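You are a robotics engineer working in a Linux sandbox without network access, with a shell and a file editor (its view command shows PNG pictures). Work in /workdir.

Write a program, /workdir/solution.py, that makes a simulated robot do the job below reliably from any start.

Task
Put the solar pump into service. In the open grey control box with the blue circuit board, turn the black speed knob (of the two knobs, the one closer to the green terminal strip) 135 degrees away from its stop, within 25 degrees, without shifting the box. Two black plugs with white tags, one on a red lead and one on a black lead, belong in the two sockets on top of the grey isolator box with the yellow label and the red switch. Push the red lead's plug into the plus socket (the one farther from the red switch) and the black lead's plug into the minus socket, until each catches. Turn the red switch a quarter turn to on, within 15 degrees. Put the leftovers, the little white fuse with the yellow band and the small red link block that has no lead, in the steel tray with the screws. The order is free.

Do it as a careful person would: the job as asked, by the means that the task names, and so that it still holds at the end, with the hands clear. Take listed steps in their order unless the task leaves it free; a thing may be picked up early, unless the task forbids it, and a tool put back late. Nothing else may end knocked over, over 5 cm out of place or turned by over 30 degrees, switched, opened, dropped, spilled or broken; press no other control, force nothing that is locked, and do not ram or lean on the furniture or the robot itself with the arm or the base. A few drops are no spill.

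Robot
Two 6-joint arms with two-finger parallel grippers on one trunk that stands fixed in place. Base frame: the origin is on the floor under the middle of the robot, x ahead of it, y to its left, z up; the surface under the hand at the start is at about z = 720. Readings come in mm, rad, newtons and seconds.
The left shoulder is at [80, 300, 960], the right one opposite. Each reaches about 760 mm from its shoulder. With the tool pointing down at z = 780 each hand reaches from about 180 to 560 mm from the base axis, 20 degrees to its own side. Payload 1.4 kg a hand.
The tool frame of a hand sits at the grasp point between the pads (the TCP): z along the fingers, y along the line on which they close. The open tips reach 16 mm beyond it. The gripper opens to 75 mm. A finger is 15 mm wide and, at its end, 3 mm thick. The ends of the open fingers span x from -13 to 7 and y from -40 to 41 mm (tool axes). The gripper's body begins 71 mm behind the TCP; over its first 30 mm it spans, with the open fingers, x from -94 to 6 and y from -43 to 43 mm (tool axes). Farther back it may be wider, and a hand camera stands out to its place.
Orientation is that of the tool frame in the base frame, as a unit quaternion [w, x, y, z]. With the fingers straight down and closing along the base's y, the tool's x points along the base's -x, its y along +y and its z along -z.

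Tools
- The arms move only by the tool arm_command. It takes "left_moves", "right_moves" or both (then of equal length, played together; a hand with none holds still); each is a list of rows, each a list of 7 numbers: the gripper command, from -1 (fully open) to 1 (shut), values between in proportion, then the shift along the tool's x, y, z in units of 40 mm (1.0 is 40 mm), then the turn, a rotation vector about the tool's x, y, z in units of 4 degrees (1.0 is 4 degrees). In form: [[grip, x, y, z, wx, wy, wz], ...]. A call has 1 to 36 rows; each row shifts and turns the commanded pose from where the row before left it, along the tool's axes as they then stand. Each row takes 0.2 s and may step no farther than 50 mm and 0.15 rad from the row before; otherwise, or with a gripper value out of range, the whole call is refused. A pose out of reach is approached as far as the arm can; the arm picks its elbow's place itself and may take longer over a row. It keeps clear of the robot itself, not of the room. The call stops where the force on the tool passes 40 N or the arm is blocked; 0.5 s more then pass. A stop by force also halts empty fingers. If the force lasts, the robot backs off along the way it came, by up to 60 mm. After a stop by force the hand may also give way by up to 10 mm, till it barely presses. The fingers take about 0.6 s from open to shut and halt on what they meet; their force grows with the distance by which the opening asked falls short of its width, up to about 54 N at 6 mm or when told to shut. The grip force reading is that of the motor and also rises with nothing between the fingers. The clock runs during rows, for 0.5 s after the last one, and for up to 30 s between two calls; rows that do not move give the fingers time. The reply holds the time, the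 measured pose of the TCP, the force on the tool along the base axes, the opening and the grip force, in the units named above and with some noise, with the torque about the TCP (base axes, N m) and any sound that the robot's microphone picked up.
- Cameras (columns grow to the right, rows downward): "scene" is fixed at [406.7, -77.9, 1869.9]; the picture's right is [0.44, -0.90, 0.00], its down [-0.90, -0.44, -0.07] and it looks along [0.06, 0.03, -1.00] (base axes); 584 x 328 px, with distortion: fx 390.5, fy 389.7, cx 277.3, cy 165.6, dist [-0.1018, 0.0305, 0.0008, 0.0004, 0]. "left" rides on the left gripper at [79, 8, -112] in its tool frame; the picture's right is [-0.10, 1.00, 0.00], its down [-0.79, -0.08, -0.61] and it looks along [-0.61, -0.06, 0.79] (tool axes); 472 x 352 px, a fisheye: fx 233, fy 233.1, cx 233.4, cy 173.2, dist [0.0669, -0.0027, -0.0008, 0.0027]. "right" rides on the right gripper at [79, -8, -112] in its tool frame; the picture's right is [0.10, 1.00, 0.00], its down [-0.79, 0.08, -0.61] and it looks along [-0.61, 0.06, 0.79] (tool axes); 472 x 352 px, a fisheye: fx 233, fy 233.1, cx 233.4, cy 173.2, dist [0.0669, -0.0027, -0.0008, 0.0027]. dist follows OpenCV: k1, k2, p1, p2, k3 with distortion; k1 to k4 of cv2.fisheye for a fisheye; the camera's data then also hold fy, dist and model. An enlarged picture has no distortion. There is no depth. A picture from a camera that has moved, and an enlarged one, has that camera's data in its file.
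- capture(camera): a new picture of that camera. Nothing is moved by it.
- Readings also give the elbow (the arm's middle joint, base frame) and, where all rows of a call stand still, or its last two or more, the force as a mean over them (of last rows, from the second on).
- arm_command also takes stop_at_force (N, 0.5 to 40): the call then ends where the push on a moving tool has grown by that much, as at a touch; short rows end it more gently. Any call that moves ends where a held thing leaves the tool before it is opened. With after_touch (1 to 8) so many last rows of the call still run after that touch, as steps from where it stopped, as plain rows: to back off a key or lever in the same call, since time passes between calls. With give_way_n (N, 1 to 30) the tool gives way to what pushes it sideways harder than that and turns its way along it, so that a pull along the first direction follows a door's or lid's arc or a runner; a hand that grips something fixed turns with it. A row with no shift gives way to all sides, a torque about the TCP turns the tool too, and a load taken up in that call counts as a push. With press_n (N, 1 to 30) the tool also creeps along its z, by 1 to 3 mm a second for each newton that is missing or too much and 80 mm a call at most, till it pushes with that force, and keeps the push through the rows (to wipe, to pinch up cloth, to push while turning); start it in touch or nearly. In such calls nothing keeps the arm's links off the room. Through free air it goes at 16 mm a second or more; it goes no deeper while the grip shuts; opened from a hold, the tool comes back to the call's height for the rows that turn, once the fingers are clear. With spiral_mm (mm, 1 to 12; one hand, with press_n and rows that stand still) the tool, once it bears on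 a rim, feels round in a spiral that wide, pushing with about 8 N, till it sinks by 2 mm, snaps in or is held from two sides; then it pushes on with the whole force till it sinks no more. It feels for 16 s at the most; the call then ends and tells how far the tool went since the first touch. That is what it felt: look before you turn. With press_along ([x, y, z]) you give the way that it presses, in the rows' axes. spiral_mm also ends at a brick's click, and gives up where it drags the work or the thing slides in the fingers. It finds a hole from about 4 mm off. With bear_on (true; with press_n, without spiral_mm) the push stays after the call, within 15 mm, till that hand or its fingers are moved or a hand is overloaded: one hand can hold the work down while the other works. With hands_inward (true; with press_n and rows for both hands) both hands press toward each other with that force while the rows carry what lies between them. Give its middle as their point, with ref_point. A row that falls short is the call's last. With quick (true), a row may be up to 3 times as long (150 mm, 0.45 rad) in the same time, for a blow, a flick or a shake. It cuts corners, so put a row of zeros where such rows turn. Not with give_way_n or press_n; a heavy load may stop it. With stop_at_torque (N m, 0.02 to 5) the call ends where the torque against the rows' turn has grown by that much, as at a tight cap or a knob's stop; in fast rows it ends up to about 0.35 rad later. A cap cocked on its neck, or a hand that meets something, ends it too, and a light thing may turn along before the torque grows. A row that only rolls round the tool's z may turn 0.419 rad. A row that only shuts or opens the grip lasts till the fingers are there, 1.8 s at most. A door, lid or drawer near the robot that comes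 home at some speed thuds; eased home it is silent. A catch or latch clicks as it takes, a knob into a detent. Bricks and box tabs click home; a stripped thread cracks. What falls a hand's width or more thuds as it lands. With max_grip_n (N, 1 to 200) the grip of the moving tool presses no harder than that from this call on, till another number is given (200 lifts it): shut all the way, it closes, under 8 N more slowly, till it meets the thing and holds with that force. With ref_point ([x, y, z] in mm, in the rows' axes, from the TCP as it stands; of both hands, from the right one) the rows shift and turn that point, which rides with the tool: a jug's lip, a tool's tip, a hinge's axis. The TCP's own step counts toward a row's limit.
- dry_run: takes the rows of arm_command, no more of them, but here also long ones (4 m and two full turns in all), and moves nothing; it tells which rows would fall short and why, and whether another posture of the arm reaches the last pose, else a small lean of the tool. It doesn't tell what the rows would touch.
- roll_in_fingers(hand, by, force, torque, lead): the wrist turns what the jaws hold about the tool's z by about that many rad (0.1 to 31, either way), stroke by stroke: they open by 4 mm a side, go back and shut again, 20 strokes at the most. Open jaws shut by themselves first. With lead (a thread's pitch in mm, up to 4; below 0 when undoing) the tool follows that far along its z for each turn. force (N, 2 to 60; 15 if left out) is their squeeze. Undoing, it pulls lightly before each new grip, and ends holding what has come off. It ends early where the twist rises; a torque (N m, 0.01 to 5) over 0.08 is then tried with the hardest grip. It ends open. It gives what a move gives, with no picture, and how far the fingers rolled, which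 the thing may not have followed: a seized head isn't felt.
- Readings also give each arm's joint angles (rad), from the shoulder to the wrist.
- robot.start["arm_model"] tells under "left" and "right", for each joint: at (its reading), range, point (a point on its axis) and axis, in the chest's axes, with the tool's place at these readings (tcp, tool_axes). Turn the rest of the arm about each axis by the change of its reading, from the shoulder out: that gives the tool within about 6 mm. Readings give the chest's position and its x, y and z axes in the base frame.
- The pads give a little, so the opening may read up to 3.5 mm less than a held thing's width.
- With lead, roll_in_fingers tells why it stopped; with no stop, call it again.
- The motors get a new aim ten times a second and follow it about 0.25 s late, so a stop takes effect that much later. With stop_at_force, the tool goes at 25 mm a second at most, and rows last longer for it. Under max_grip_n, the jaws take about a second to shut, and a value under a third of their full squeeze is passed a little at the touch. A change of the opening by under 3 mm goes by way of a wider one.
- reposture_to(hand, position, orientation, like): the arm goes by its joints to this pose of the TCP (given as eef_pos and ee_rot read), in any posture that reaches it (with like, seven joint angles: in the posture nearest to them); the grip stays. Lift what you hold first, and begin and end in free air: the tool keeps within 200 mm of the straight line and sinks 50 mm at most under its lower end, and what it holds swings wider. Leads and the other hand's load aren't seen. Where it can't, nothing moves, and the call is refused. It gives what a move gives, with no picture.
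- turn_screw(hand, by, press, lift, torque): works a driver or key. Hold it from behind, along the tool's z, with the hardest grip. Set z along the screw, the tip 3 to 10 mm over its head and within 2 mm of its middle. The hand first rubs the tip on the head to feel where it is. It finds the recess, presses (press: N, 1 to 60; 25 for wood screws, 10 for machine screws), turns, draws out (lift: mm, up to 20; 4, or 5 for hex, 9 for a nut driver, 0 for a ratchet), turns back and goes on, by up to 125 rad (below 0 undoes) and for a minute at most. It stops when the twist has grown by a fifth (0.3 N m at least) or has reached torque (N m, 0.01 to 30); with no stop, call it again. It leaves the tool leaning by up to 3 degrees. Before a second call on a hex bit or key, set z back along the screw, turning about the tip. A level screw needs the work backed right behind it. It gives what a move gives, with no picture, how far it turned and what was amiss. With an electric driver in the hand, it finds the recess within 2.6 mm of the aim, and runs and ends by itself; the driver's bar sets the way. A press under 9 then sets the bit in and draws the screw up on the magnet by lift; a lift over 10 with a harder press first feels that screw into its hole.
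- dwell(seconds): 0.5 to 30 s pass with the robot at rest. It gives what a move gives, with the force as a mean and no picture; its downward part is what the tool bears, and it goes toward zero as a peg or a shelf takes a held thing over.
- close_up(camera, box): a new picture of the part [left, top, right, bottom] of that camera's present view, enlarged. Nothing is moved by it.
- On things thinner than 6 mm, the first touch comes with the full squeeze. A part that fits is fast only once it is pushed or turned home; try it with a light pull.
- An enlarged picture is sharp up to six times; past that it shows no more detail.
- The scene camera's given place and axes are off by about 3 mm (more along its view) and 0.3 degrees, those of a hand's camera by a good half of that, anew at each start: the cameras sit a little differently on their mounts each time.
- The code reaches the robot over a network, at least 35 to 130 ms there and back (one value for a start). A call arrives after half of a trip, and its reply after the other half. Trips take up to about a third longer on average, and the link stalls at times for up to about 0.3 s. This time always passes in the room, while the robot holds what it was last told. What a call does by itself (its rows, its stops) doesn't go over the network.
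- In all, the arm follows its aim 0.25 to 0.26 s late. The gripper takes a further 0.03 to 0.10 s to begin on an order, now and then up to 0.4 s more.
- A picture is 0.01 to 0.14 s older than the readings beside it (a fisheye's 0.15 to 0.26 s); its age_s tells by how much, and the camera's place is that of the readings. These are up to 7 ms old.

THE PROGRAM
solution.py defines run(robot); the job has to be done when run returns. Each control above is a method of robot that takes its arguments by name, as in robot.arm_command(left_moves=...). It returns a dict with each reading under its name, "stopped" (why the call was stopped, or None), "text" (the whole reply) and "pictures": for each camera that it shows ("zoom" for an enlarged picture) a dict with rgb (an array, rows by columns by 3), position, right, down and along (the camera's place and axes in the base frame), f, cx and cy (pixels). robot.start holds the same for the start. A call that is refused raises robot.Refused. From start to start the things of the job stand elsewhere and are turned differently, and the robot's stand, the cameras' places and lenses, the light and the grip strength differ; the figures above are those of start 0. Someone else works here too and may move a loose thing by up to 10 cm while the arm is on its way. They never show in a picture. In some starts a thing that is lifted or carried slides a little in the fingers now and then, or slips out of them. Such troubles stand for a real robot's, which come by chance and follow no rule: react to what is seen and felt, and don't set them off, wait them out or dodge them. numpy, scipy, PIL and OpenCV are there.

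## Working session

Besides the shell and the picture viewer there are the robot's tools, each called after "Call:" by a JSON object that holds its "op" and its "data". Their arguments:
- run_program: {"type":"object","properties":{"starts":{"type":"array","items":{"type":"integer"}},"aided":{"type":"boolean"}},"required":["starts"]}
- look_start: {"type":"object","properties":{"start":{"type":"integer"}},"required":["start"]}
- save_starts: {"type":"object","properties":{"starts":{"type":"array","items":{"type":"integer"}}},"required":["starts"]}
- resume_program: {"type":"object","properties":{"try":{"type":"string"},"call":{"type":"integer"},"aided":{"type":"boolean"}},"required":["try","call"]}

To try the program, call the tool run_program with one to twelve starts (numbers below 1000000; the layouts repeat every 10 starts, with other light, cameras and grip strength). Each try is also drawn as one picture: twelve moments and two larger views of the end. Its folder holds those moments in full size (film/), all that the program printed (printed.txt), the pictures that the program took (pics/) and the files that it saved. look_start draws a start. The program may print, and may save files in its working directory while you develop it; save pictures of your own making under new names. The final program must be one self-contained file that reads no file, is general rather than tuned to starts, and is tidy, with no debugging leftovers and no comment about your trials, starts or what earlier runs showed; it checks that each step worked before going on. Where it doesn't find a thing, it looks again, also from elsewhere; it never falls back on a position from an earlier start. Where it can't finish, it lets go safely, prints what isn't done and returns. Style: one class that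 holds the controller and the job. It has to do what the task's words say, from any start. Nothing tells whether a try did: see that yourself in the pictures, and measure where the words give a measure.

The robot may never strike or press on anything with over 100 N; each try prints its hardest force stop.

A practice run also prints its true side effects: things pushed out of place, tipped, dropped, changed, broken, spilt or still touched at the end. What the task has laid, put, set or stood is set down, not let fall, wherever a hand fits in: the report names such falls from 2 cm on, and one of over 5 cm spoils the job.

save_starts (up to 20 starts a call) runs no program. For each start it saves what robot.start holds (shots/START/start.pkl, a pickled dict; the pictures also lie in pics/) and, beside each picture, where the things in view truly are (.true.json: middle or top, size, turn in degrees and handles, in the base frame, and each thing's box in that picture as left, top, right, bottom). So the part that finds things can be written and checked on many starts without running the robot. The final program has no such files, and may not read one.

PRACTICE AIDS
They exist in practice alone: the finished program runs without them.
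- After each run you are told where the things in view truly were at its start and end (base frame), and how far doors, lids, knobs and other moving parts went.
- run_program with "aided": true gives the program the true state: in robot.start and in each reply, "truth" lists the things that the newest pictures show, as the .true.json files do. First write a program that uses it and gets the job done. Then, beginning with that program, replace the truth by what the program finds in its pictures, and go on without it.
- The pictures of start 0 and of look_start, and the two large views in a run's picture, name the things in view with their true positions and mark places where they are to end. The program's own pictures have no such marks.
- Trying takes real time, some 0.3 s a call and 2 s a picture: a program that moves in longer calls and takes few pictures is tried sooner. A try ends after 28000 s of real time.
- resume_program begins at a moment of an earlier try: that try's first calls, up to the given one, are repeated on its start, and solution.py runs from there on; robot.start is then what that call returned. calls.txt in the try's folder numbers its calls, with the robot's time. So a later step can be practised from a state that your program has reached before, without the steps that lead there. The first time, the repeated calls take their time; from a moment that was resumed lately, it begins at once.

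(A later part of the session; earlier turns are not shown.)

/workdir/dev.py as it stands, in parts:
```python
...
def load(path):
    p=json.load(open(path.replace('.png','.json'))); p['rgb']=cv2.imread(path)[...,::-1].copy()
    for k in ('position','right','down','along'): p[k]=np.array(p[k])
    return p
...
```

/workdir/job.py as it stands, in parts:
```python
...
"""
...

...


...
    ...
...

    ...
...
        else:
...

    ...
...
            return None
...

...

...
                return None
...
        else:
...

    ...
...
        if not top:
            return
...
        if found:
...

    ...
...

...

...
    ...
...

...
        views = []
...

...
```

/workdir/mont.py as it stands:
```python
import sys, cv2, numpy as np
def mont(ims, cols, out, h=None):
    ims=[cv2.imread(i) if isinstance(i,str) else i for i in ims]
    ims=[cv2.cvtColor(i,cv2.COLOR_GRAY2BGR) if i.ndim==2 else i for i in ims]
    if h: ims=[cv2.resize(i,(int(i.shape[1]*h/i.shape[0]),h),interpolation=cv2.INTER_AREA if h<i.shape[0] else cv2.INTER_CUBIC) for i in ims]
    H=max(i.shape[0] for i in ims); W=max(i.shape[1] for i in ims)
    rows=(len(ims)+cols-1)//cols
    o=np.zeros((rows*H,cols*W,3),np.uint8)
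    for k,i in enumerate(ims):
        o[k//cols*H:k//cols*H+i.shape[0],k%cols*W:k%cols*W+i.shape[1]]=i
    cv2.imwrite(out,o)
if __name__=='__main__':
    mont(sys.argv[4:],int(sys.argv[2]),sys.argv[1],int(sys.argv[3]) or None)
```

View /workdir/v/a.png

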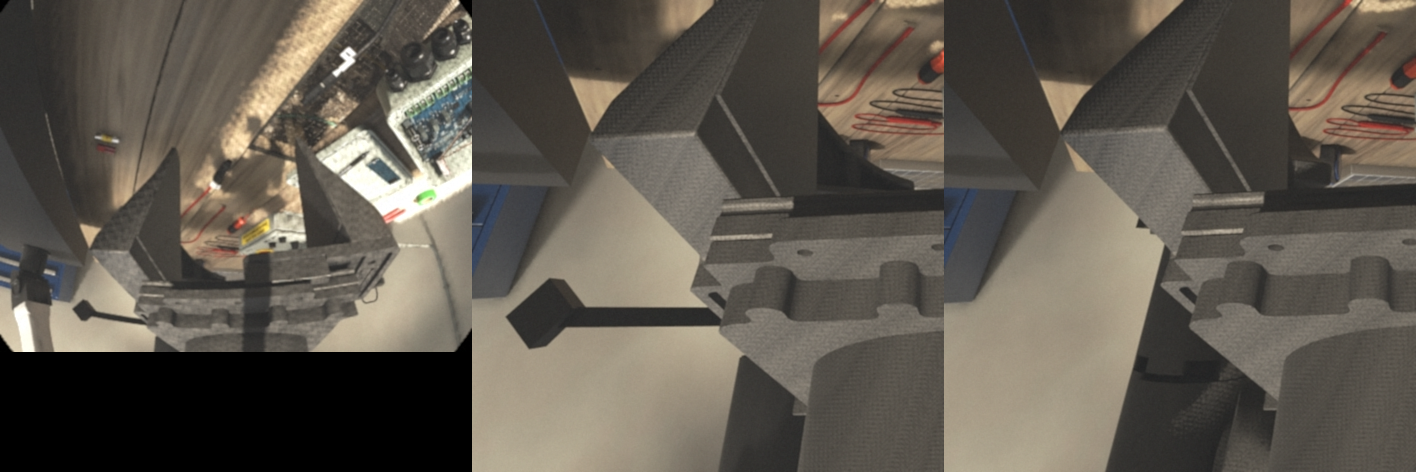

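```bash
cd /workdir; mkdir -p src; cat > src/00_head.py <<'EOF'
"""Puts the solar pump into service: leftovers in the tray, knob set, plugs in, isolator on.

Lengths are in mm and angles in degrees, except joint angles (rad). Poses are 4x4 matrices in the
base frame. The arms' readings are corrected by a model that is fitted to the cameras' pictures.
"""
from types import SimpleNamespace as Record

import cv2
import numpy as np
from scipy import sparse
from scipy.spatial.transform import Rotation

HANDS = ("left", "right")
SIDE = {"left": 1, "right": -1}
JOINTS = [0, 1, 3, 4, 5, 6]
UP = np.array([0.0, 0.0, 1.0])
BENCH_HEIGHT = 720.0
BENCH_AREA = (130, 860, -560, 620)
FINGER_TIP = 16.0
FULL_OPENING = 75.0
STIFFNESS = np.array([80.0, 80.0, 80.0, 10.0, 10.0, 10.0])
LINK_MASSES = (0.0, 1.2, 1.0, 0.45, 0.4, 0.7)

# Expected spread of the unknowns: the scene camera's turn and shift and the bench's height; for each
# arm its joint offsets, joint sag, base turn and shift and camera turn and shift; for each picture
# the play in the joints.
ROOM_SPREAD = np.r_[np.radians([0.3] * 3), 3, 3, 5, 6]
ARM_SPREAD = np.r_[np.radians([1, 1.5, 1.5, 3, 3, 3] + [0.15] * 6 + [0.4] * 3), [7] * 3,
                   np.radians([0.17] * 3), [1.7] * 3]
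PLAY_SPREAD = np.radians([0.15] * 6)


class Trouble(Exception):
    """A step could not be done."""


def unit(vector):
    return vector / np.linalg.norm(vector, axis=-1, keepdims=True)


def rotation(vector):
    return cv2.Rodrigues(np.array(vector, float))[0]


def rotation_vector(matrix):
    return Rotation.from_matrix(matrix).as_rotvec()


def about(axis, degrees):
    return rotation(np.radians(degrees) * np.eye(3)["xyz".index(axis)])


def heading(degrees):
    return np.array([np.cos(np.radians(degrees)), np.sin(np.radians(degrees)), 0.0])


def bearing(vector):
    return np.degrees(np.arctan2(vector[1], vector[0]))


def wrap(degrees, period=360.0):
    return (degrees + period / 2) % period - period / 2


def pose(position=(0, 0, 0), axes=np.eye(3)):
    result = np.eye(4)
    result[:3, :3], result[:3, 3] = axes, position
    return result


def shifted(frame, shift):
    return pose(frame[:3, 3] + shift, frame[:3, :3])


def carry(frame, points):
    return np.asarray(points) @ frame[:3, :3].T + frame[:3, 3]


def pointing(azimuth, tilt, roll=0.0):
    """Tool axes: fingers down, swung out by tilt toward azimuth, then rolled."""
    return about("z", azimuth) @ about("y", -tilt) @ np.diag([-1.0, 1.0, -1.0]) @ about("z", roll)


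def blend(first, second, share):
    swing = rotation_vector(second[:3, :3] @ first[:3, :3].T)
    return pose(first[:3, 3] + share * (second[:3, 3] - first[:3, 3]), rotation(share * swing) @ first[:3, :3])


def gap(first, second):
    """Distance and angle between two poses."""
    return (np.linalg.norm(first[:3, 3] - second[:3, 3]),
            np.degrees(np.linalg.norm(rotation_vector(first[:3, :3] @ second[:3, :3].T))))


def blur(image, sigma):
    return cv2.GaussianBlur(image, (0, 0), sigma)


def local_mean(image, valid, sigma):
    weight = valid.astype(np.float32)
    return blur(image * weight, sigma) / (blur(weight, sigma) + 1e-6)


EOF
cat > src/10_core.py <<'EOF'
class PumpJob:
    """The controller and the job."""

    def __init__(self, robot):
        self.robot = robot
        self.reading = robot.start
        self.lenses = robot.start["pictures"]
        self.arms = {hand: self.read_arm_model(hand) for hand in HANDS}
        self.room = np.zeros(len(ROOM_SPREAD))
        self.views = []
        self.pairs = np.zeros((0, 8))
        self.places = {}

    # ---------------------------------------------------------------- arm model

    def read_arm_model(self, hand):
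        start, lens = self.robot.start, self.lenses[hand]
        model = start["arm_model"][hand]
        chest = pose(start["chest position"], np.transpose(start["chest axes"]))
        tool = pose(model["tcp"], Rotation.from_matrix(np.transpose(model["tool_axes"])).as_matrix())
        return Record(zero=np.array(model["at"])[JOINTS], limits=np.array(model["range"])[JOINTS],
                      points=carry(chest, np.array(model["point"])[JOINTS]),
                      axes=unit(np.array(model["axis"])[JOINTS] @ chest[:3, :3].T), tool=chest @ tool,
                      mount=np.linalg.inv(chest @ tool) @ self.lens_pose(lens), errors=np.zeros(len(ARM_SPREAD)),
                      aim=self.read_pose(hand), grip=-1.0, band=np.radians([0.35, 0.35, 0.35, 0.4, 0.4, 0.4]))

    def joints(self, hand):
        return np.array(self.reading[hand + "_joint angles"])[JOINTS]

    def read_pose(self, hand):
        w, x, y, z = self.reading[hand + "_ee_rot"]
        return pose(self.reading[hand + "_eef_pos"], Rotation.from_quat([x, y, z, w]).as_matrix())

    def chain(self, hand, joints, base=np.eye(4)):
        """The tool's pose, and a point on and the direction of each joint's axis."""
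        arm = self.arms[hand]
        turn, shift = base[:3, :3], base[:3, 3]
        points, axes = np.empty((6, 3)), np.empty((6, 3))
        for i in range(6):
            points[i], axes[i] = turn @ arm.points[i] + shift, turn @ arm.axes[i]
            turn = turn @ rotation(arm.axes[i] * (joints[i] - arm.zero[i]))
            shift = points[i] - turn @ arm.points[i]
        return pose(shift, turn) @ arm.tool, points, axes

    def weight_torques(self, hand, joints):
        tool, points, axes = self.chain(hand, joints)
        middles = np.array([points[0], (points[1] + points[2]) / 2, (points[2] + points[3]) / 2, points[4],
                            points[5], carry(tool, [10, 0, -110])])
        masses = np.array(LINK_MASSES)
        levers = np.cumsum((middles * masses[:, None])[::-1], 0)[::-1] - points * np.cumsum(masses[::-1])[::-1, None]
        return 9.81e-3 * (levers[:, 0] * axes[:, 1] - levers[:, 1] * axes[:, 0])

    def true_chain(self, hand, joints, play=0.0):
        """As chain, with the arm's errors as they have been fitted."""
        arm = self.arms[hand]
        tilt = rotation(arm.errors[12:15])
        base = pose(arm.points[0] - tilt @ arm.points[0] + arm.errors[15:18], tilt)
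        bend = arm.errors[:6] + arm.errors[6:12] * self.weight_torques(hand, joints)
        return self.chain(hand, joints + bend + play, base)

    def tool(self, hand):
        """Where the tool truly is."""
        joints = self.joints(hand)
        return self.true_chain(hand, joints)[0] @ np.linalg.inv(self.chain(hand, joints)[0]) @ self.read_pose(hand)

    def solve(self, hand, goal, seed=None, margin=0.03, model=None):
        """Joint angles that bring the tool to goal, and by how much they miss it."""
        arm, model = self.arms[hand], model or self.true_chain
        low, high = arm.limits[:, 0] + margin, arm.limits[:, 1] - margin
        low[2] = max(low[2], 0.3 + 2 * margin)
        if seed is None:
            out = goal[:3, 3] - 150 * goal[:3, 2] - arm.points[0]
            seed = np.array([np.radians(bearing(out)) * arm.axes[0, 2], 0.6, 1.5, 0.6, 1.57, 0.0])
        joints = np.array(seed)
        for _ in range(40):
            tool, points, axes = model(hand, joints)
            miss = np.r_[goal[:3, 3] - tool[:3, 3], 200 * rotation_vector(goal[:3, :3] @ tool[:3, :3].T)]
            slopes = np.vstack([np.cross(axes, tool[:3, 3] - points).T, 200 * axes.T])
            step = np.linalg.solve(slopes.T @ slopes + 30 * np.eye(6), slopes.T @ miss)
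            stuck = (joints <= low) & (step < 0) | (joints >= high) & (step > 0)
            if stuck.any():
                slopes[:, stuck] = 0
                step = np.linalg.solve(slopes.T @ slopes + 30 * np.eye(6), slopes.T @ miss)
            if np.abs(step).max() < 5e-5:
                break
            joints = np.clip(joints + step * min(1.0, 0.5 / np.abs(step).max()), low, high)
        return joints, np.linalg.norm(miss)

    def reaches(self, hand, *goals, margin=0.08):
        return all(self.solve(hand, goal, margin=margin)[1] < 1 for goal in goals)

    def outward(self, hand, point):
        """The azimuth of a point as seen from the arm's shoulder."""
        return bearing(point - self.arms[hand].points[0])

    @property
    def bench(self):
        return BENCH_HEIGHT + self.room[6]

    # ---------------------------------------------------------------- motion

    def call(self, control, **arguments):
        reply = getattr(self.robot, control)(**arguments)
        if "left_eef_pos" in reply:
            self.reading = reply
        return reply

    def lag(self, hand):
        """How far the joints' aims lie beyond the joints, judged by the motors' torques."""
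        tool, points, axes = self.chain(hand, self.joints(hand))
        force = self.reading.get(hand + "_mean force", self.reading[hand + "_force"])
        torques = np.cross(axes, tool[:3, 3] - points) @ force / 1000 + axes @ self.reading[hand + "_wrist_torque"]
        return -torques / STIFFNESS

    def recover_aim(self, hand):
        """Works out the commanded pose after a call that moved it by itself."""
        self.call("dwell", seconds=1.0)
        joints = self.joints(hand)
        self.arms[hand].aim = (self.chain(hand, joints + self.lag(hand))[0]
                               @ np.linalg.inv(self.chain(hand, joints)[0]) @ self.read_pose(hand))

    def send(self, hand, aims, rest=1, **options):
        """Plays a list of commanded poses. Returns why the robot stopped, or None."""
        arm, rows = self.arms[hand], []
        for aim in aims:
            distance, angle = gap(arm.aim, aim)
            count = int(max(distance / 45, angle / 8)) + 1
            for between in [blend(arm.aim, aim, (i + 1) / count) for i in range(count)]:
                step = np.linalg.inv(arm.aim) @ between
                rows.append([arm.grip, *step[:3, 3] / 40, *np.degrees(rotation_vector(step[:3, :3])) / 4])
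                arm.aim = between
        rows = np.array(rows + [[arm.grip] + [0] * 6] * rest, float).tolist()
        for first in range(0, len(rows), 36):
            reply = self.call("arm_command", **{hand + "_moves": rows[first:first + 36]}, **options)
            if reply["stopped"] or "press_n" in options or "short" in reply["text"]:
                self.recover_aim(hand)
            if reply["stopped"]:
                return reply["stopped"]
        return None

    def aimed_joints(self, hand):
        return self.solve(hand, self.arms[hand].aim, self.joints(hand), margin=0.0, model=self.chain)[0]

    def follow(self, hand, path, **options):
        """Takes the joints along a path, each aimed ahead by the dead band of its friction."""
        arm = self.arms[hand]
        before = self.joints(hand)
        lead = np.clip(self.aimed_joints(hand) - before, -arm.band, arm.band)
        aims = []
        for joints in path:
            lead = np.clip(lead + 4 * (joints - before), -arm.band, arm.band)
            aims.append(self.chain(hand, np.clip(joints + lead, *arm.limits.T))[0])
            before = joints
        return self.send(hand, aims, **options)

    def line(self, hand, *goals, step=15.0, **options):
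        """Moves the tool along straight lines, by step mm a row."""
        here, joints, path = self.tool(hand), self.joints(hand), []
        for goal in goals:
            distance, angle = gap(here, goal)
            count = int(max(distance, 4 * angle) / step) + 1
            for i in range(count):
                joints = self.solve(hand, blend(here, goal, (i + 1) / count), joints)[0]
                path.append(joints)
            here = goal
        return self.follow(hand, path, **options)

    def swing(self, hand, goal, step=35.0):
        """Moves the tool along a straight line while the wrist turns the way its joints allow."""
        here, first, last = self.tool(hand), self.joints(hand), self.solve(hand, goal)[0]
        count = int(max(gap(here, goal)[0], 270 * np.abs(last - first).max()) / step) + 1
        path = []
        for share in np.arange(1, count + 1) / count:
            seed = first + share * (last - first)
            between = pose(blend(here, goal, share)[:3, 3], self.true_chain(hand, seed)[0][:3, :3])
            path.append(self.solve(hand, between, seed)[0])
        if self.follow(hand, path) or gap(self.tool(hand), goal)[0] > 30:
            raise Trouble(f"the {hand} arm was held up")

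    def settle(self, hand, goal, tolerance=0.8, tries=6):
        """Nudges the joints until the tool is within tolerance of goal. Returns the distance left."""
        arm = self.arms[hand]
        for _ in range(tries):
            here, joints = self.tool(hand), self.joints(hand)
            distance, angle = gap(here, goal)
            if distance < tolerance and angle < 1.5:
                break
            model = self.true_chain(hand, joints)[0]
            need = self.solve(hand, goal @ np.linalg.inv(here) @ model, joints)[0] - joints
            lead = self.aimed_joints(hand) - joints
            turning_back = (lead * np.sign(need) < 0.5 * arm.band) & (np.abs(need) > 0.001)
            lead = np.where(turning_back, 0.6 * arm.band * np.sign(need), lead)
            self.send(hand, [self.chain(hand, np.clip(joints + need + lead, *arm.limits.T))[0]])
        return gap(self.tool(hand), goal)[0]

    def open_to(self, hand, width):
        self.arms[hand].grip = float(1 - 2 * width / FULL_OPENING)
        self.send(hand, [])

    def close(self, hand, force):
        """Shuts the fingers with a force in N and returns the opening that is left."""
        self.arms[hand].grip = 1.0
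        self.send(hand, [], rest=6, max_grip_n=force)
        return self.opening(hand)

    def opening(self, hand):
        return self.reading[hand + "_grip_width"]

    def travel(self, hand, goal, height=150.0):
        """Goes to goal by a way that keeps the tool at least height over the bench."""
        here, level = self.tool(hand), self.bench + height
        if here[2, 3] < level - 5:
            self.line(hand, shifted(here, (level - here[2, 3]) * UP), step=20)
        self.swing(hand, shifted(goal, max(0.0, level - goal[2, 3]) * UP))
        if goal[2, 3] < level:
            self.line(hand, goal, step=20)

    def park(self, hand):
        shoulder = self.arms[hand].points[0]
        spot = np.r_[shoulder[:2], self.bench + 280] + 230 * heading(60 * SIDE[hand])
        if np.linalg.norm(self.tool(hand)[:3, 3] - spot) > 20:
            self.travel(hand, pose(spot, pointing(60 * SIDE[hand], 0)), 200)

EOF
cat > src/20_cam.py <<'EOF'
    # ---------------------------------------------------------------- cameras

    @staticmethod
    def lens_pose(picture):
        axes = np.transpose([picture["right"], picture["down"], picture["along"]])
        return pose(picture["position"], Rotation.from_matrix(axes).as_matrix())

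    def make_view(self, camera, picture):
        return Record(camera=camera, picture=picture, read=self.lens_pose(picture), play=np.zeros(6), marks=None,
                      joints=self.joints(camera) if camera in HANDS else None)

    def mount_error(self, hand):
        errors = self.arms[hand].errors
        return pose(errors[21:24], rotation(errors[18:21]))

    def eye(self, view):
        """The true pose of the camera that took a view."""
        if view.camera not in HANDS:
            return pose(view.read[:3, 3] + self.room[3:6], rotation(self.room[:3]) @ view.read[:3, :3])
        return (self.true_chain(view.camera, view.joints, view.play)[0]
                @ np.linalg.inv(self.chain(view.camera, view.joints)[0]) @ view.read @ self.mount_error(view.camera))

    def eye_in_tool(self, hand):
        return self.arms[hand].mount @ self.mount_error(hand)

    @staticmethod
    def pixels(picture, local):
        """Where points, given in the camera's axes, show in its picture."""
        x, y, z = local[..., 0], local[..., 1], local[..., 2]
        if picture.get("model") == "fisheye":
            radius = np.hypot(x, y) + 1e-9
            angle = np.arctan2(radius, z)
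            scale = angle * np.polyval(np.r_[picture["dist"][::-1], 1], angle ** 2) / radius
            x, y = x * scale, y * scale
        else:
            x, y = x / np.maximum(z, 1e-3), y / np.maximum(z, 1e-3)
            if "dist" in picture:
                k1, k2, p1, p2, k3 = picture["dist"]
                square = np.minimum(x * x + y * y, 4.0)
                scale = np.polyval([k3, k2, k1, 1], square)
                x, y = (x * scale + 2 * p1 * x * y + p2 * (square + 2 * x * x),
                        y * scale + 2 * p2 * x * y + p1 * (square + 2 * y * y))
        return np.stack([picture["f"] * x + picture["cx"], picture.get("fy", picture["f"]) * y + picture["cy"]], -1)

    def capture(self, camera):
        return self.make_view(camera, self.call("capture", camera=camera)["pictures"][camera])

    def zoom(self, camera, point, radius):
        """An enlarged view of what lies within radius of a point, or None if the camera cannot see it."""
        lens = self.lenses[camera]
        eye = self.tool(camera) @ self.eye_in_tool(camera) if camera in HANDS else self.eye(self.make_view(camera, lens))
        local = carry(np.linalg.inv(eye), point)
        middle, half = self.pixels(lens, local), max(12.0, radius * lens["f"] / np.linalg.norm(local))
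        size = lens["rgb"].shape[1::-1]
        low, high = np.clip(middle - half, 0, size).astype(int), np.clip(middle + half, 0, size).astype(int)
        if local[2] <= 0 or (high - low).min() < 0.7 * half:
            return None
        reply = self.call("close_up", camera=camera, box=[*low.tolist(), *high.tolist()])
        return self.make_view(camera, reply["pictures"]["zoom"])

    def sample(self, view, points, eye=None):
        """The colours that a view shows at an array of points, and where it shows them past the fingers."""
        local = carry(np.linalg.inv(self.eye(view) if eye is None else eye), points)
        spots = self.pixels(view.picture, local).astype(np.float32)
        rgb = view.picture["rgb"]
        valid = (spots > 1).all(-1) & (spots < np.array(rgb.shape[1::-1]) - 2).all(-1) & (local[..., 2] > 0)
        if view.camera in HANDS and eye is None:
            mount = self.eye_in_tool(view.camera)
            rays = local @ mount[:3, :3].T
            hits = mount[:3, 3] + rays * ((7 - mount[0, 3]) / np.minimum(rays[..., 0], -1e-6))[..., None]
            depth, across = FINGER_TIP + 6 - hits[..., 2], np.abs(hits[..., 1])
            valid &= ~((depth > 0) & (across < 46 + 0.6 * depth) & ((across > 30) | (depth > 60)))
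            valid &= local[..., 2] > 0.5 * np.linalg.norm(local, axis=-1)
        return cv2.remap(rgb, spots, None, cv2.INTER_LINEAR, borderMode=cv2.BORDER_REPLICATE), valid

    def top_view(self, view, height, scale, middle=None, radius=None):
        """A view redrawn on the level plane at height: columns along x, rows along y, scale mm a pixel."""
        if middle is None:
            x0, x1, y0, y1 = BENCH_AREA
            coarse = np.stack([*np.meshgrid(np.arange(x0, x1, 10.0), np.arange(y0, y1, 10.0))], -1)
            coarse = np.dstack([coarse, np.full(coarse.shape[:2], height)])
            seen = self.sample(view, coarse)[1] & self.near(view, coarse)
            if seen.sum() < 20:
                return None
            (x0, y0), (x1, y1) = coarse[seen].min(0)[:2] - 10, coarse[seen].max(0)[:2] + 10
        else:
            (x0, y0), (x1, y1) = middle[:2] - radius, middle[:2] + radius
        x, y = np.meshgrid(np.arange(x0, x1, scale), np.arange(y0, y1, scale))
        points = np.dstack([x, y, np.full(x.shape, height)])
        rgb, valid = self.sample(view, points)
        return Record(rgb=rgb, valid=valid & self.near(view, points), origin=points[0, 0], scale=scale,
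                      eye=self.eye(view)[:3, 3], log=np.log(rgb.astype(np.float32) + 12))

    def near(self, view, points):
        return (np.linalg.norm(points - view.read[:3, 3], axis=-1) < 480) | (view.camera not in HANDS)

    @staticmethod
    def spot(top, column, row):
        return top.origin + top.scale * np.stack([column, row, 0 * np.asarray(row)], -1)

    # ---------------------------------------------------------------- self-calibration

    def remember(self, view):
        """Keeps a view and pairs its landmarks with those of the views kept before."""
        top = view and self.top_view(view, self.bench + 15, 1.0)
        if not top:
            return
        grey = top.log.mean(2)
        grey = np.clip(128 + 110 * (grey - local_mean(grey, top.valid, 15)) * top.valid, 0, 255).astype(np.uint8)
        sift = cv2.SIFT_create(contrastThreshold=0.015, edgeThreshold=6, enable_precise_upscale=True)
        found = sift.detect(grey, cv2.erode(top.valid.astype(np.uint8), np.ones((11, 11), np.uint8)))
        found = sorted({key.pt: key for key in found if 2.2 < key.size < 16}.values(), key=lambda key: -key.response)
        found = [cv2.KeyPoint(*key.pt, key.size, 0, key.response, key.octave) for key in found[:900]]
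        rays, places, looks = np.zeros((0, 3)), np.zeros((0, 3)), np.zeros((0, 128))
        if found:
            found, looks = sift.compute(grey, found)
            places = self.spot(top, *np.array([key.pt for key in found]).T)
            rays = unit(places - top.eye) @ self.eye(view)[:3, :3]
            looks = np.sqrt(looks / (looks.sum(1, keepdims=True) + 1e-6))
        view.marks = Record(places=places, rays=rays, looks=looks)
        for index, other in enumerate(self.views):
            if np.linalg.norm(other.read[:3, 3] - view.read[:3, 3]) > 25:
                theirs, ours = self.pair_up(other.marks, view.marks)
                ends = np.tile([index, len(self.views)], (len(ours), 1))
                self.pairs = np.vstack([self.pairs, np.hstack([ends, other.marks.rays[theirs], rays[ours]])])
        self.views.append(view)

    @staticmethod
    def pair_up(first, second):
        if min(len(first.rays), len(second.rays)) < 5:
            return [], []
        likeness = first.looks @ second.looks.T
        likeness[np.linalg.norm(first.places[:, None] - second.places, axis=2) > 100] = 0
        rows, best = np.arange(len(likeness)), likeness.argmax(1)
        score, mutual = likeness[rows, best], likeness.argmax(0)[best] == rows
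        likeness[rows, best] = 0
        good = np.flatnonzero(mutual & (score > 0.9) & (1 - score < 0.55 * (1 - likeness.max(1))))
        if len(good) < 4:
            return [], []
        good = good[np.argsort(first.places[good, 1])]
        cells = np.unique(np.round(first.places[good, :2] / 14), axis=0, return_index=True)[1]
        good = good[np.sort(cells)][::len(cells) // 40 + 1]
        return good, best[good]

    def misfits(self, first, second):
        """For each pair of rays, given as origins and directions: how far they pass each other and how
        far over the bench they meet, both in pixels, and that height in mm."""
        (origin_a, ray_a), (origin_b, ray_b) = first, second
        normal = np.cross(ray_a, ray_b)
        sine = np.linalg.norm(normal, axis=1) + 1e-9
        base = origin_b - origin_a
        reach_a = np.sum(np.cross(base, ray_b) * normal, 1) / sine ** 2
        reach_b = np.sum(np.cross(base, ray_a) * normal, 1) / sine ** 2
        height = (origin_a[:, 2] + reach_a * ray_a[:, 2] + origin_b[:, 2] + reach_b * ray_b[:, 2]) / 2 - self.bench
        pixel = np.hypot(np.clip(reach_a, 150, 300), np.clip(reach_b, 150, 300)) / 233
        return np.stack([np.sum(base * normal, 1) / sine / pixel, height * sine / pixel, height], 1)

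    def view_slopes(self, index, eye, count):
        """How a view's turn and shift change with each of the unknowns."""
        view, slopes = self.views[index], np.zeros((6, count))
        if view.camera not in HANDS:
            slopes[:, :6] = np.eye(6)
            return slopes
        _, points, axes = self.true_chain(view.camera, view.joints, view.play)
        joints = np.vstack([axes.T, np.cross(axes, eye[:3, 3] - points).T])
        base = np.eye(6)
        base[3:, :3] = np.cross(np.eye(3), eye[:3, 3] - points[0]).T
        first = len(ROOM_SPREAD) + len(ARM_SPREAD) * HANDS.index(view.camera)
        slopes[:, first:first + len(ARM_SPREAD)] = np.hstack(
            [joints, joints * self.weight_torques(view.camera, view.joints), base, np.kron(np.eye(2), eye[:3, :3])])
        first = count - 6 * (len(self.views) - index)
        slopes[:, first:first + 6] = joints
        return slopes

    def adjust(self, widths=(1.0, 0.6, 0.4, 0.4)):
        """Fits the errors of arms and cameras so that paired rays meet. Returns the good pairs per camera."""
        unknowns = [self.room, *(self.arms[hand].errors for hand in HANDS), *(view.play for view in self.views)]
        spread = np.r_[ROOM_SPREAD, ARM_SPREAD, ARM_SPREAD, np.tile(PLAY_SPREAD, len(self.views))]
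        ends, count = self.pairs[:, :2].astype(int).T, len(self.pairs)
        for width in widths:
            eyes = np.array([self.eye(view) for view in self.views])
            rays = [(eyes[end, :3, 3], np.einsum("nij,nj->ni", eyes[end, :3, :3], self.pairs[:, 2 + 3 * k:5 + 3 * k]))
                    for k, end in enumerate(ends)]
            misfit = self.misfits(*rays)
            changes = []
            for k, (origin, ray) in enumerate(rays):
                nudged = [(origin, ray + 1e-6 * np.cross(axis, ray)) for axis in np.eye(3)]
                nudged += [(origin + 1e-6 * axis, ray) for axis in np.eye(3)]
                changes += [(self.misfits(*((one, rays[1]), (rays[0], one))[k]) - misfit) / 1e-6 for one in nudged]
            changes = np.stack(changes, -1)
            columns = (6 * ends.T[:, :, None] + np.arange(6)).ravel()
            chain = sparse.csr_matrix(np.vstack([self.view_slopes(i, eye, len(spread)) for i, eye in enumerate(eyes)]))
            weight = width ** 2 / (width ** 2 + misfit[:, 0] ** 2) ** 2
            on_bench = np.maximum(0, 1 - (misfit[:, 2] / (2 + 4 * width)) ** 2) ** 2 * (width < 2)
            normal, pull = np.diag(spread ** -2), np.concatenate(unknowns) / spread ** 2
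            for k, share in enumerate((weight, 0.3 * weight * on_bench)):
                slopes = sparse.csr_matrix((changes[:, k].ravel(), (np.repeat(np.arange(count), 12), columns)),
                                           (count, 6 * len(eyes))) @ chain
                if k:
                    rise = -changes[:, 1, 5] - changes[:, 1, 11]
                    slopes += sparse.csr_matrix((rise, (np.arange(count), np.full(count, 6))), slopes.shape)
                normal += (slopes.T @ sparse.diags(share) @ slopes).toarray()
                pull += slopes.T @ (share * misfit[:, k])
            steps = np.split(np.linalg.solve(normal, pull), np.cumsum([len(part) for part in unknowns]))
            for part, step in zip(unknowns, steps):
                part -= step
        self.dbg = (misfit, np.linalg.inv(normal))
        cameras = np.array([view.camera for view in self.views])[ends[:, np.abs(misfit[:, 0]) < 0.5]]
        return {camera: int((cameras == camera).any(0).sum()) for camera in self.lenses}

    def scene_views(self):
        """Enlarged views of the whole bench from the scene camera."""
        views = (self.zoom("scene", np.array([x, y, self.bench]), 125)
                 for x in (260, 470, 680) for y in (-350, -115, 115, 350))
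        return [view for view in views if view]

    def sweep(self, hand):
        """Views of the arm's half of the bench, from postures that differ in every joint."""
        views = []
        self.open_to(hand, FULL_OPENING)
        for x, y, height, swing, tilt, roll in (
                (270, 330, 190, 0, 0, 0), (400, 320, 200, 25, 15, -50), (520, 300, 230, 0, 20, 0),
                (560, 230, 230, -15, 42, 20), (500, 200, 200, 30, 30, 55), (480, 80, 220, -25, 30, -40),
                (420, 60, 170, 10, 10, 70), (330, 20, 190, 0, -10, -10), (260, 130, 170, -30, 10, -80),
                (380, 200, 160, 0, 35, 0)):
            spot = np.array([x, y * SIDE[hand], self.bench + height])
            axes = pointing(self.outward(hand, spot) + swing * SIDE[hand], tilt, roll * SIDE[hand])
            self.swing(hand, pose(spot, axes))
            views.append(self.capture(hand))
        self.park(hand)
        return views

    def calibrate(self):
        for hand in HANDS:
            self.park(hand)
        for view in self.scene_views() + self.sweep("left") + self.sweep("right"):
            self.remember(view)
        return self.adjust((20, 12, 8, 5, 3, 2.2, 1.5, 1.2, 1.0, 0.8, 0.6, 0.5, 0.4, 0.4))

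EOF
cat > build.sh <<'EOF'
#!/bin/bash
cd /workdir; cat src/*.py > job.py; python3 -c "import job"
EOF
chmod +x build.sh; ./build.sh
cat > harness.py <<'EOF'
import sys, os, pickle, time, traceback, glob
sys.path.insert(0,'/workdir')
import numpy as np, cv2
import job
from job import *
np.set_printoptions(precision=1,suppress=True,linewidth=200)
class Dev(PumpJob):
    def __init__(s,robot,state=None):
        s._log=open('log.txt','w'); s.ncalls=0; s.truth={}
        if state:
            s.__dict__.update(pickle.load(open(state,'rb'))); s.robot=robot
        else:
            PumpJob.__init__(s,robot); s.note(robot.start)
    def note(s,r):
        for t in r.get('truth') or []: s.truth[t['name']]=t
    def P(s,*a): print(s.ncalls,*a,file=s._log,flush=True)
    def call(s,c,**k):
        s.ncalls+=1
        r=PumpJob.call(s,c,**k); s.note(r)
        extra=[l for l in r['text'].split('\n') if not l.startswith(('left_','right_','chest','t:','taken')) and 'joints allow' not in l and 'times; it has' not in l and l.strip()]
        if extra: s.P('  >>',c,' | '.join(extra)[:330])
        return r
    def make_view(s,c,p):
        v=PumpJob.make_view(s,c,p); v.call=s.ncalls; v.truth=dict(s.truth); s.__dict__.setdefault('allviews',[]).append(v); return v
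    def save(s,name):
        pickle.dump({k:v for k,v in s.__dict__.items() if k not in('robot','_log','dbg')},open(name+'.pkl','wb')); s.P('saved',name)
    def T(s,n): return np.array(s.truth[n]['centre'],float)
    def show(s,h,tag=''):
        T=s.tool(h); s.P(tag,h,T[:3,3],'z',np.round(T[:3,2],3).tolist(),'F',s.reading[h+'_force'],'w',s.opening(h))
def offline(path):
    j=Dev.__new__(Dev); j.__dict__.update(pickle.load(open(path,'rb'))); j._log=sys.stdout; return j
def last(n=1): return sorted(glob.glob('/workdir/runs/*'))[-n]
EOF
cat > solution.py <<'EOF'
import sys; sys.path.insert(0,'/workdir')
from harness import *
class X(Dev):
    def follow(s,h,path,**k):
        r=Dev.follow(s,h,path,**k); q=s.joints(h); np.set_printoptions(precision=2)
        s.P('lagrec',h[0],*np.degrees(np.r_[s.aimed_joints(h)-q,s.lag(h),q-path[-1],q]).round(2),round(gap(s.true_chain(h,q)[0],s.true_chain(h,path[-1])[0])[0],1))
        return r
def run(robot):
    j=X(robot); t=time.time()
    j.P(j.calibrate(),time.time()-t)
    j.save('cal')
    off=j.T('array isolator box')-[680,-230,780]
    for h,tgt,rad,poses in (('right',off+[650,-215,790],100,[(560,-230,930,0,30,0),(570,-150,900,-25,45,0),(580,-290,900,30,45,0),(580,-200,870,5,65,0)]),
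                        ('left',off+[600,240,780],50,[(540,250,890,-8,20,0),(540,290,870,-45,30,0),(550,190,870,30,30,0),(530,240,860,-8,45,0)])):
        for x,y,z,az,tl,ro in poses:
            g=pose(off+[x,y,z],pointing(az,tl,ro)); j.travel(h,g,140)
            n=j.ncalls; d0=gap(j.tool(h),g)[0]; d=j.settle(h,g); j.P('settle',round(d0,1),round(d,1),j.ncalls-n)
            j.remember(j.capture(h)); j.remember(j.zoom(h,tgt,rad))
        j.park(h)
    j.P(j.adjust()); j.save('geo')
EOF
```

```text
(no output)
```

Call:
{"op": "run_program", "data": {"starts": [1], "aided": true}}

```text
start 1: the program ran to its end; ended at 153 s after 126 calls; force stops 0; side effects: none; picture: runs/006_start1/film.png
truly, at the start (base frame, mm): plus array plug middle [469.0, -21.0, 729.0], turned 0.0 degrees; array isolator box middle [730.0, -230.0, 780.0], turned -90.0 degrees; minus array plug middle [501.0, 220.0, 729.0], turned 171.0 degrees; isolator switch middle [715.0, -278.0, 794.0], turned to 0.0 degrees (shut 0.0, open 90.0); yellow-banded suspect fuse middle [410.0, -25.0, 725.0], turned -167.0 degrees; screw tray middle [222.0, -135.0, 728.0], turned -124.0 degrees; tank sensor link middle [264.0, -30.0, 727.0], turned -90.0 degrees; knurled cover screw middle [229.0, -144.0, 728.0], turned -76.0 degrees; knurled cover screw middle [210.0, -131.0, 728.0], turned -76.0 degrees; knurled cover screw middle [248.0, -157.0, 728.0], turned -76.0 degrees; knurled cover screw middle [190.0, -118.0, 728.0], turned -76.0 degrees; black array lead middle [467.0, 582.0, 723.0]; battery gland nut middle [559.0, 366.0, 767.0], turned to 0.0 degrees (shut 0.0, open 180.0); solar gland nut middle [552.0, 342.0, 767.0], turned to 0.0 degrees (shut 0.0, open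 180.0); pump gland nut middle [542.0, 308.0, 767.0], turned to 0.0 degrees (shut 0.0, open 180.0); sensor gland nut middle [539.0, 276.0, 767.0], turned to 0.0 degrees (shut 0.0, open 180.0)
truly, at the end (base frame, mm): speed knob middle [642.0, 239.0, 773.0], turned to 0.0 degrees (shut 0.0, open 270.0); plus array plug middle [469.0, -21.0, 729.0], turned 0.0 degrees; array isolator box middle [730.0, -230.0, 780.0], turned -90.0 degrees; minus array plug middle [501.0, 220.0, 729.0], turned 171.0 degrees; isolator switch middle [715.0, -278.0, 794.0], turned to 0.0 degrees (shut 0.0, open 90.0); screw tray middle [222.0, -135.0, 728.0], turned -124.0 degrees; tank sensor link middle [264.0, -30.0, 727.0], turned -90.0 degrees; black array lead middle [467.0, 582.0, 723.0]; knurled cover screw middle [248.0, -157.0, 728.0], turned -76.0 degrees; knurled cover screw middle [229.0, -144.0, 728.0], turned -76.0 degrees
truly, parts that move: isolator switch turns from 0 (shut) to 90 (open) degrees: 0 at the start, 0 to 0 on the way, 0 at the end; battery gland nut turns from 0 (shut) to 180 (open) degrees: 0 at the start, 0 to 0 on the way, 0 at the end; solar gland nut turns from 0 (shut) to 180 (open) degrees: 0 at the start, 0 to 0 on the way, 0 at the end; pump gland nut turns from 0 (shut) to 180 (open) degrees: 0 at the start, 0 to 0 on the way, 0 at the end; sensor gland nut turns from 0 (shut) to 180 (open) degrees: 0 at the start, 0 to 0 on the way, 0 at the end; speed knob turns from 0 (shut) to 270 (open) degrees: 0 at the start, 0 to 0 on the way, 0 at the end; mode switch turns from -25 (shut) to 25 (open) degrees: 0 at the start, 0 to 0 on the way, 0 at the end; TANK terminal screw turns from 0 (shut) to 360 (open) degrees: 0 at the start, 0 to 0 on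 the way, 0 at the end
```

```bash
cd /workdir; R=$(ls -d runs/* | tail -1); grep -v lagrec $R/log.txt | cut -c1-300; python3 - <<'EOF'
from harness import *
np.set_printoptions(precision=2)
for h in 'lr':
    A=np.array([l.split()[3:] for l in open(last()+'/log.txt') if 'lagrec '+h in l],float)
    print(h,'|lag| med',np.median(abs(A[:,:6]),0),'p20/80',np.percentile(A[:,:6],20,axis=0),np.percentile(A[:,:6],80,axis=0))
    print('  slope',[(np.polyfit(A[:,k],A[:,6+k],1).round(2).tolist(),np.corrcoef(A[:,k],A[:,6+k])[0,1].round(2).item()) for k in range(6)])
    print('  err',A[:,12:18].std(0),A[:,-1])
j=offline(last()+'/geo.pkl'); print(j.adjust()); print(np.median(abs(j.dbg[0][:,0])),len(j.pairs),np.degrees(j.room[:3]),j.room[3:])
for h in HANDS:
    e=j.arms[h].errors; print(np.degrees(e[:15]),e[15:18],np.degrees(e[18:21]),e[21:])
EOF
```

```text
60 {'scene': 332, 'right': 709, 'left': 620} 159.679105758667
60 saved cal
67 settle 3.8 4.6 6
73 settle 5.4 0.6 3
80 settle 5.6 0.3 4
88 settle 5.2 0.7 5
99 settle 5.2 4.9 6
106 settle 4.8 0.7 4
115 settle 5.1 1.6 6
122 settle 3.0 0.8 3
126 {'scene': 508, 'right': 1369, 'left': 1164}
126 saved geo
l |lag| med [0.14 0.64 0.4  0.37 0.34 0.29] p20/80 [-0.2  -0.69 -0.45 -0.46 -0.41 -0.34] [0.13 0.63 0.42 0.37 0.31 0.29]
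  slope [([0.34, 0.03], 0.42), ([-0.18, -0.07], -0.28), ([1.73, 0.19], 0.88), ([-11.86, -0.3], -0.76), ([-0.19, -0.17], -0.14), ([-0.14, -0.04], -0.09)]
  err [0.23 0.36 0.27 0.22 0.19 0.19] [1.  2.3 1.8 2.7 3.  4.3 3.4 2.6 3.3 0.6 1.8 1.3 2.3 5.4 4.9 4.5 3.  3.2 4.5 1.3]
r |lag| med [0.22 0.59 0.45 0.36 0.15 0.24] p20/80 [-0.29 -0.33 -0.65 -0.36 -0.2  -0.3 ] [0.22 0.72 0.33 0.5  0.16 0.26]
  slope [([0.48, 0.11], 0.38), ([-0.16, -0.02], -0.24), ([0.85, 0.09], 0.72), ([-4.6, -0.86], -0.45), ([-1.23, -0.36], -0.34), ([0.57, 0.17], 0.4)]
  err [0.21 0.42 0.51 0.31 0.3  0.16] [2.1 1.9 0.7 2.3 5.5 3.1 2.  1.  2.3 0.9 0.9 0.9 1.8 4.2 5.5 6.3 5.2 6.3 2. ]
{'scene': 509, 'right': 1368, 'left': 1165}
0.2356891862549924 3368 [-0.11 -0.03  0.09] [0.86 0.31 2.11 1.16]
[-0.24 -0.5   0.2   1.69 -1.08 -0.64  0.    0.07  0.11  0.13  0.02  0.03  0.01 -0.74  0.04] [ 4.86  0.56 -3.06] [ 0.1  -0.07 -0.07] [ 0.75  1.13 -0.45]
[ 0.4  -0.53 -0.7  -0.73  1.08  3.05  0.    0.06  0.09  0.13  0.06  0.03 -0.01 -0.34  0.06] [-9.52 -2.26 -2.66] [-0.1  -0.    0.01] [ 0.13  0.85 -2.29]
```

```bash
cd /workdir; python3 - <<'EOF'
from harness import *
from mont import mont
j=offline(last()+'/geo.pkl')
V=j.views[-16:][1::2]
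ims=[]
for v in V:
    im=v.picture['rgb'][...,::-1].copy()
    for k in range(0,472,50):
        cv2.line(im,(k,0),(k,6),(0,255,255)); cv2.line(im,(0,k),(6,k),(0,255,255))
    ims.append(im)
mont(ims,4,'v/a.png')
EOF
```

```text
(no output)
```

View /workdir/v/a.png

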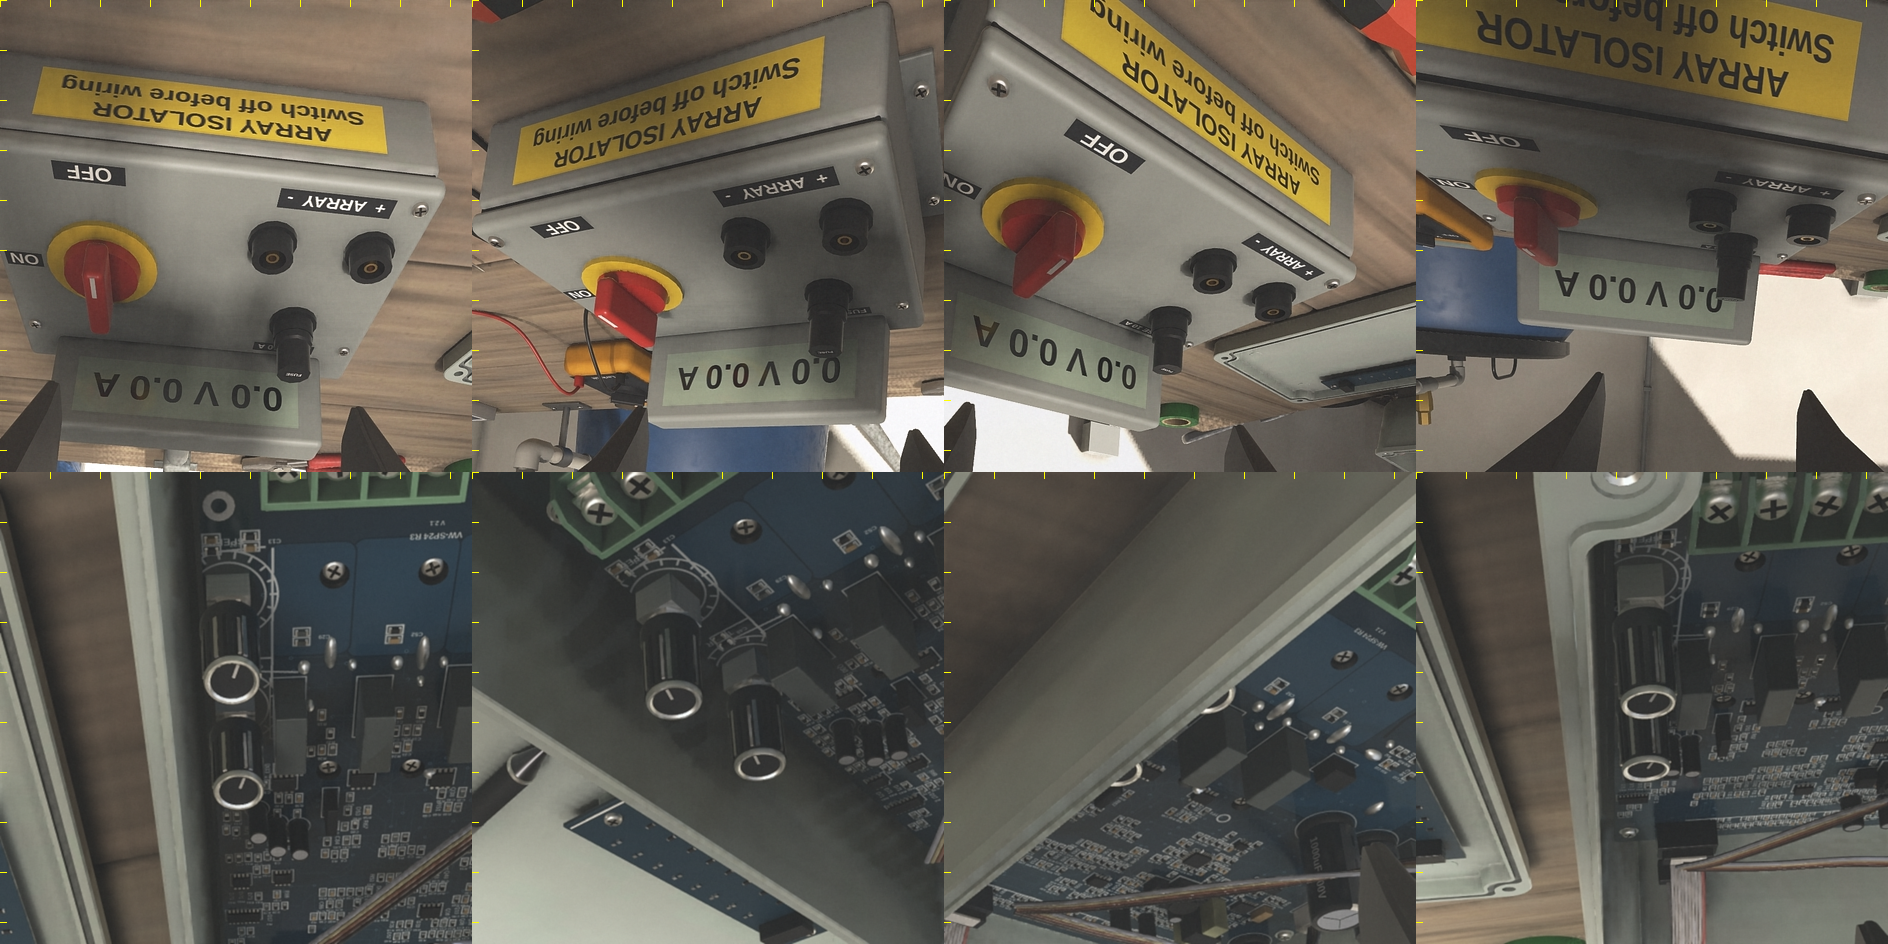

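```bash
cd /workdir; cat >> harness.py <<'EOF'
def vray(j,v,uv):
    p=v.picture; E=j.eye(v); d=E[:3,:3]@[(uv[0]-p['cx'])/p['f'],(uv[1]-p['cy'])/p['f'],1]; return E[:3,3],unit(d)
def vtri(j,obs):
    A=np.zeros((3,3));b=np.zeros(3);R=[vray(j,v,uv) for v,uv in obs]
    for o,d in R: M=np.eye(3)-np.outer(d,d);A+=M;b+=M@o
    X=np.linalg.solve(A,b); return X,max(np.linalg.norm(np.cross(X-o,d)) for o,d in R).round(1)
def draw_top(t,step=10):
    im=t.rgb[...,::-1].copy(); im[~t.valid]//=3
    for k in (0,1):
        for c in np.arange(np.ceil(t.origin[k]/step)*step,t.origin[k]+t.scale*im.shape[1-k],step):
            u=int(round((c-t.origin[k])/t.scale))
            cv2.line(im,*(((u,0),(u,6)) if k==0 else ((0,u),(6,u))),(0,255,255))
            if c%(2*step)==0: cv2.putText(im,str(int(c)),(u-12,18) if k==0 else (8,u+4),0,0.35,(0,255,255))
    return im
EOF
python3 - <<'EOF'
from harness import *
from mont import mont
j=offline(last()+'/geo.pkl')
V=j.views[-16:][1::2]
def t(name,*pts):
    obs=[(V[(y//472)*4+x//472],(x%472,y%472)) for x,y in pts]; X,e=vtri(j,obs); print(name,X,e); return X
t('minus pin',(272,257),(744,251),(1212,281),(1713,225))
t('plus pin',(371,268),(844,240),(1273,312),(1808,238))
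t('screw FL',(421,211),(865,168),(1334,284),(1866,199))
t('screw BL',(344,352),(903,306),(1188,344))
t('screw FR',(495,241),(999,89))
t('carrier top',(293,374),(827,352),(1167,370))
t('mark',(93,288),(604,309),(1058,268))
t('OFF',(89,173),(563,226),(1105,147),(1482,138))
t('label corner',(388,154),(821,112),(1331,225),(1848,121))
k=t('knob1',(231,679),(673,700),(1648,702))
k2=t('knob2',(238,789),(759,765),(1646,769))
t('pcb screw',(334,572),(745,528),(1345,657),(1750,556))
t('term',(600,512),(1720,510))
print(j.bench)
ims=[draw_top(j.top_view(V[i],z,0.2,k+[10,-5,0],45)) for i,z in ((4,k[2]),(4,790),(5,790),(6,790),(4,800),(5,800),(6,800),(7,800))]
mont(ims,4,'v/a.png')
EOF
```

```text
minus pin [ 683.1 -196.3  790.9] 1.3
plus pin [ 682.9 -150.9  791.9] 0.3
screw FL [ 656.9 -137.9  782.3] 0.7
screw BL [ 763.  -137.6  781.9] 0.3
screw FR [ 657.5 -319.2  781.8] 0.6
carrier top [ 741.5 -173.3  814.7] 0.7
mark [ 691.4 -276.2  808.8] 4.2
OFF [ 657.6 -279.2  780.7] 2.3
label corner [ 649.1 -153.7  761.3] 1.3
knob1 [636.3 238.9 780.6] 0.7
knob2 [667.9 232.9 780.8] 0.8
pcb screw [626.7 267.6 764. ] 6.2
term [602.2 259.1 765.7] 0.4
721.2578454912829
```

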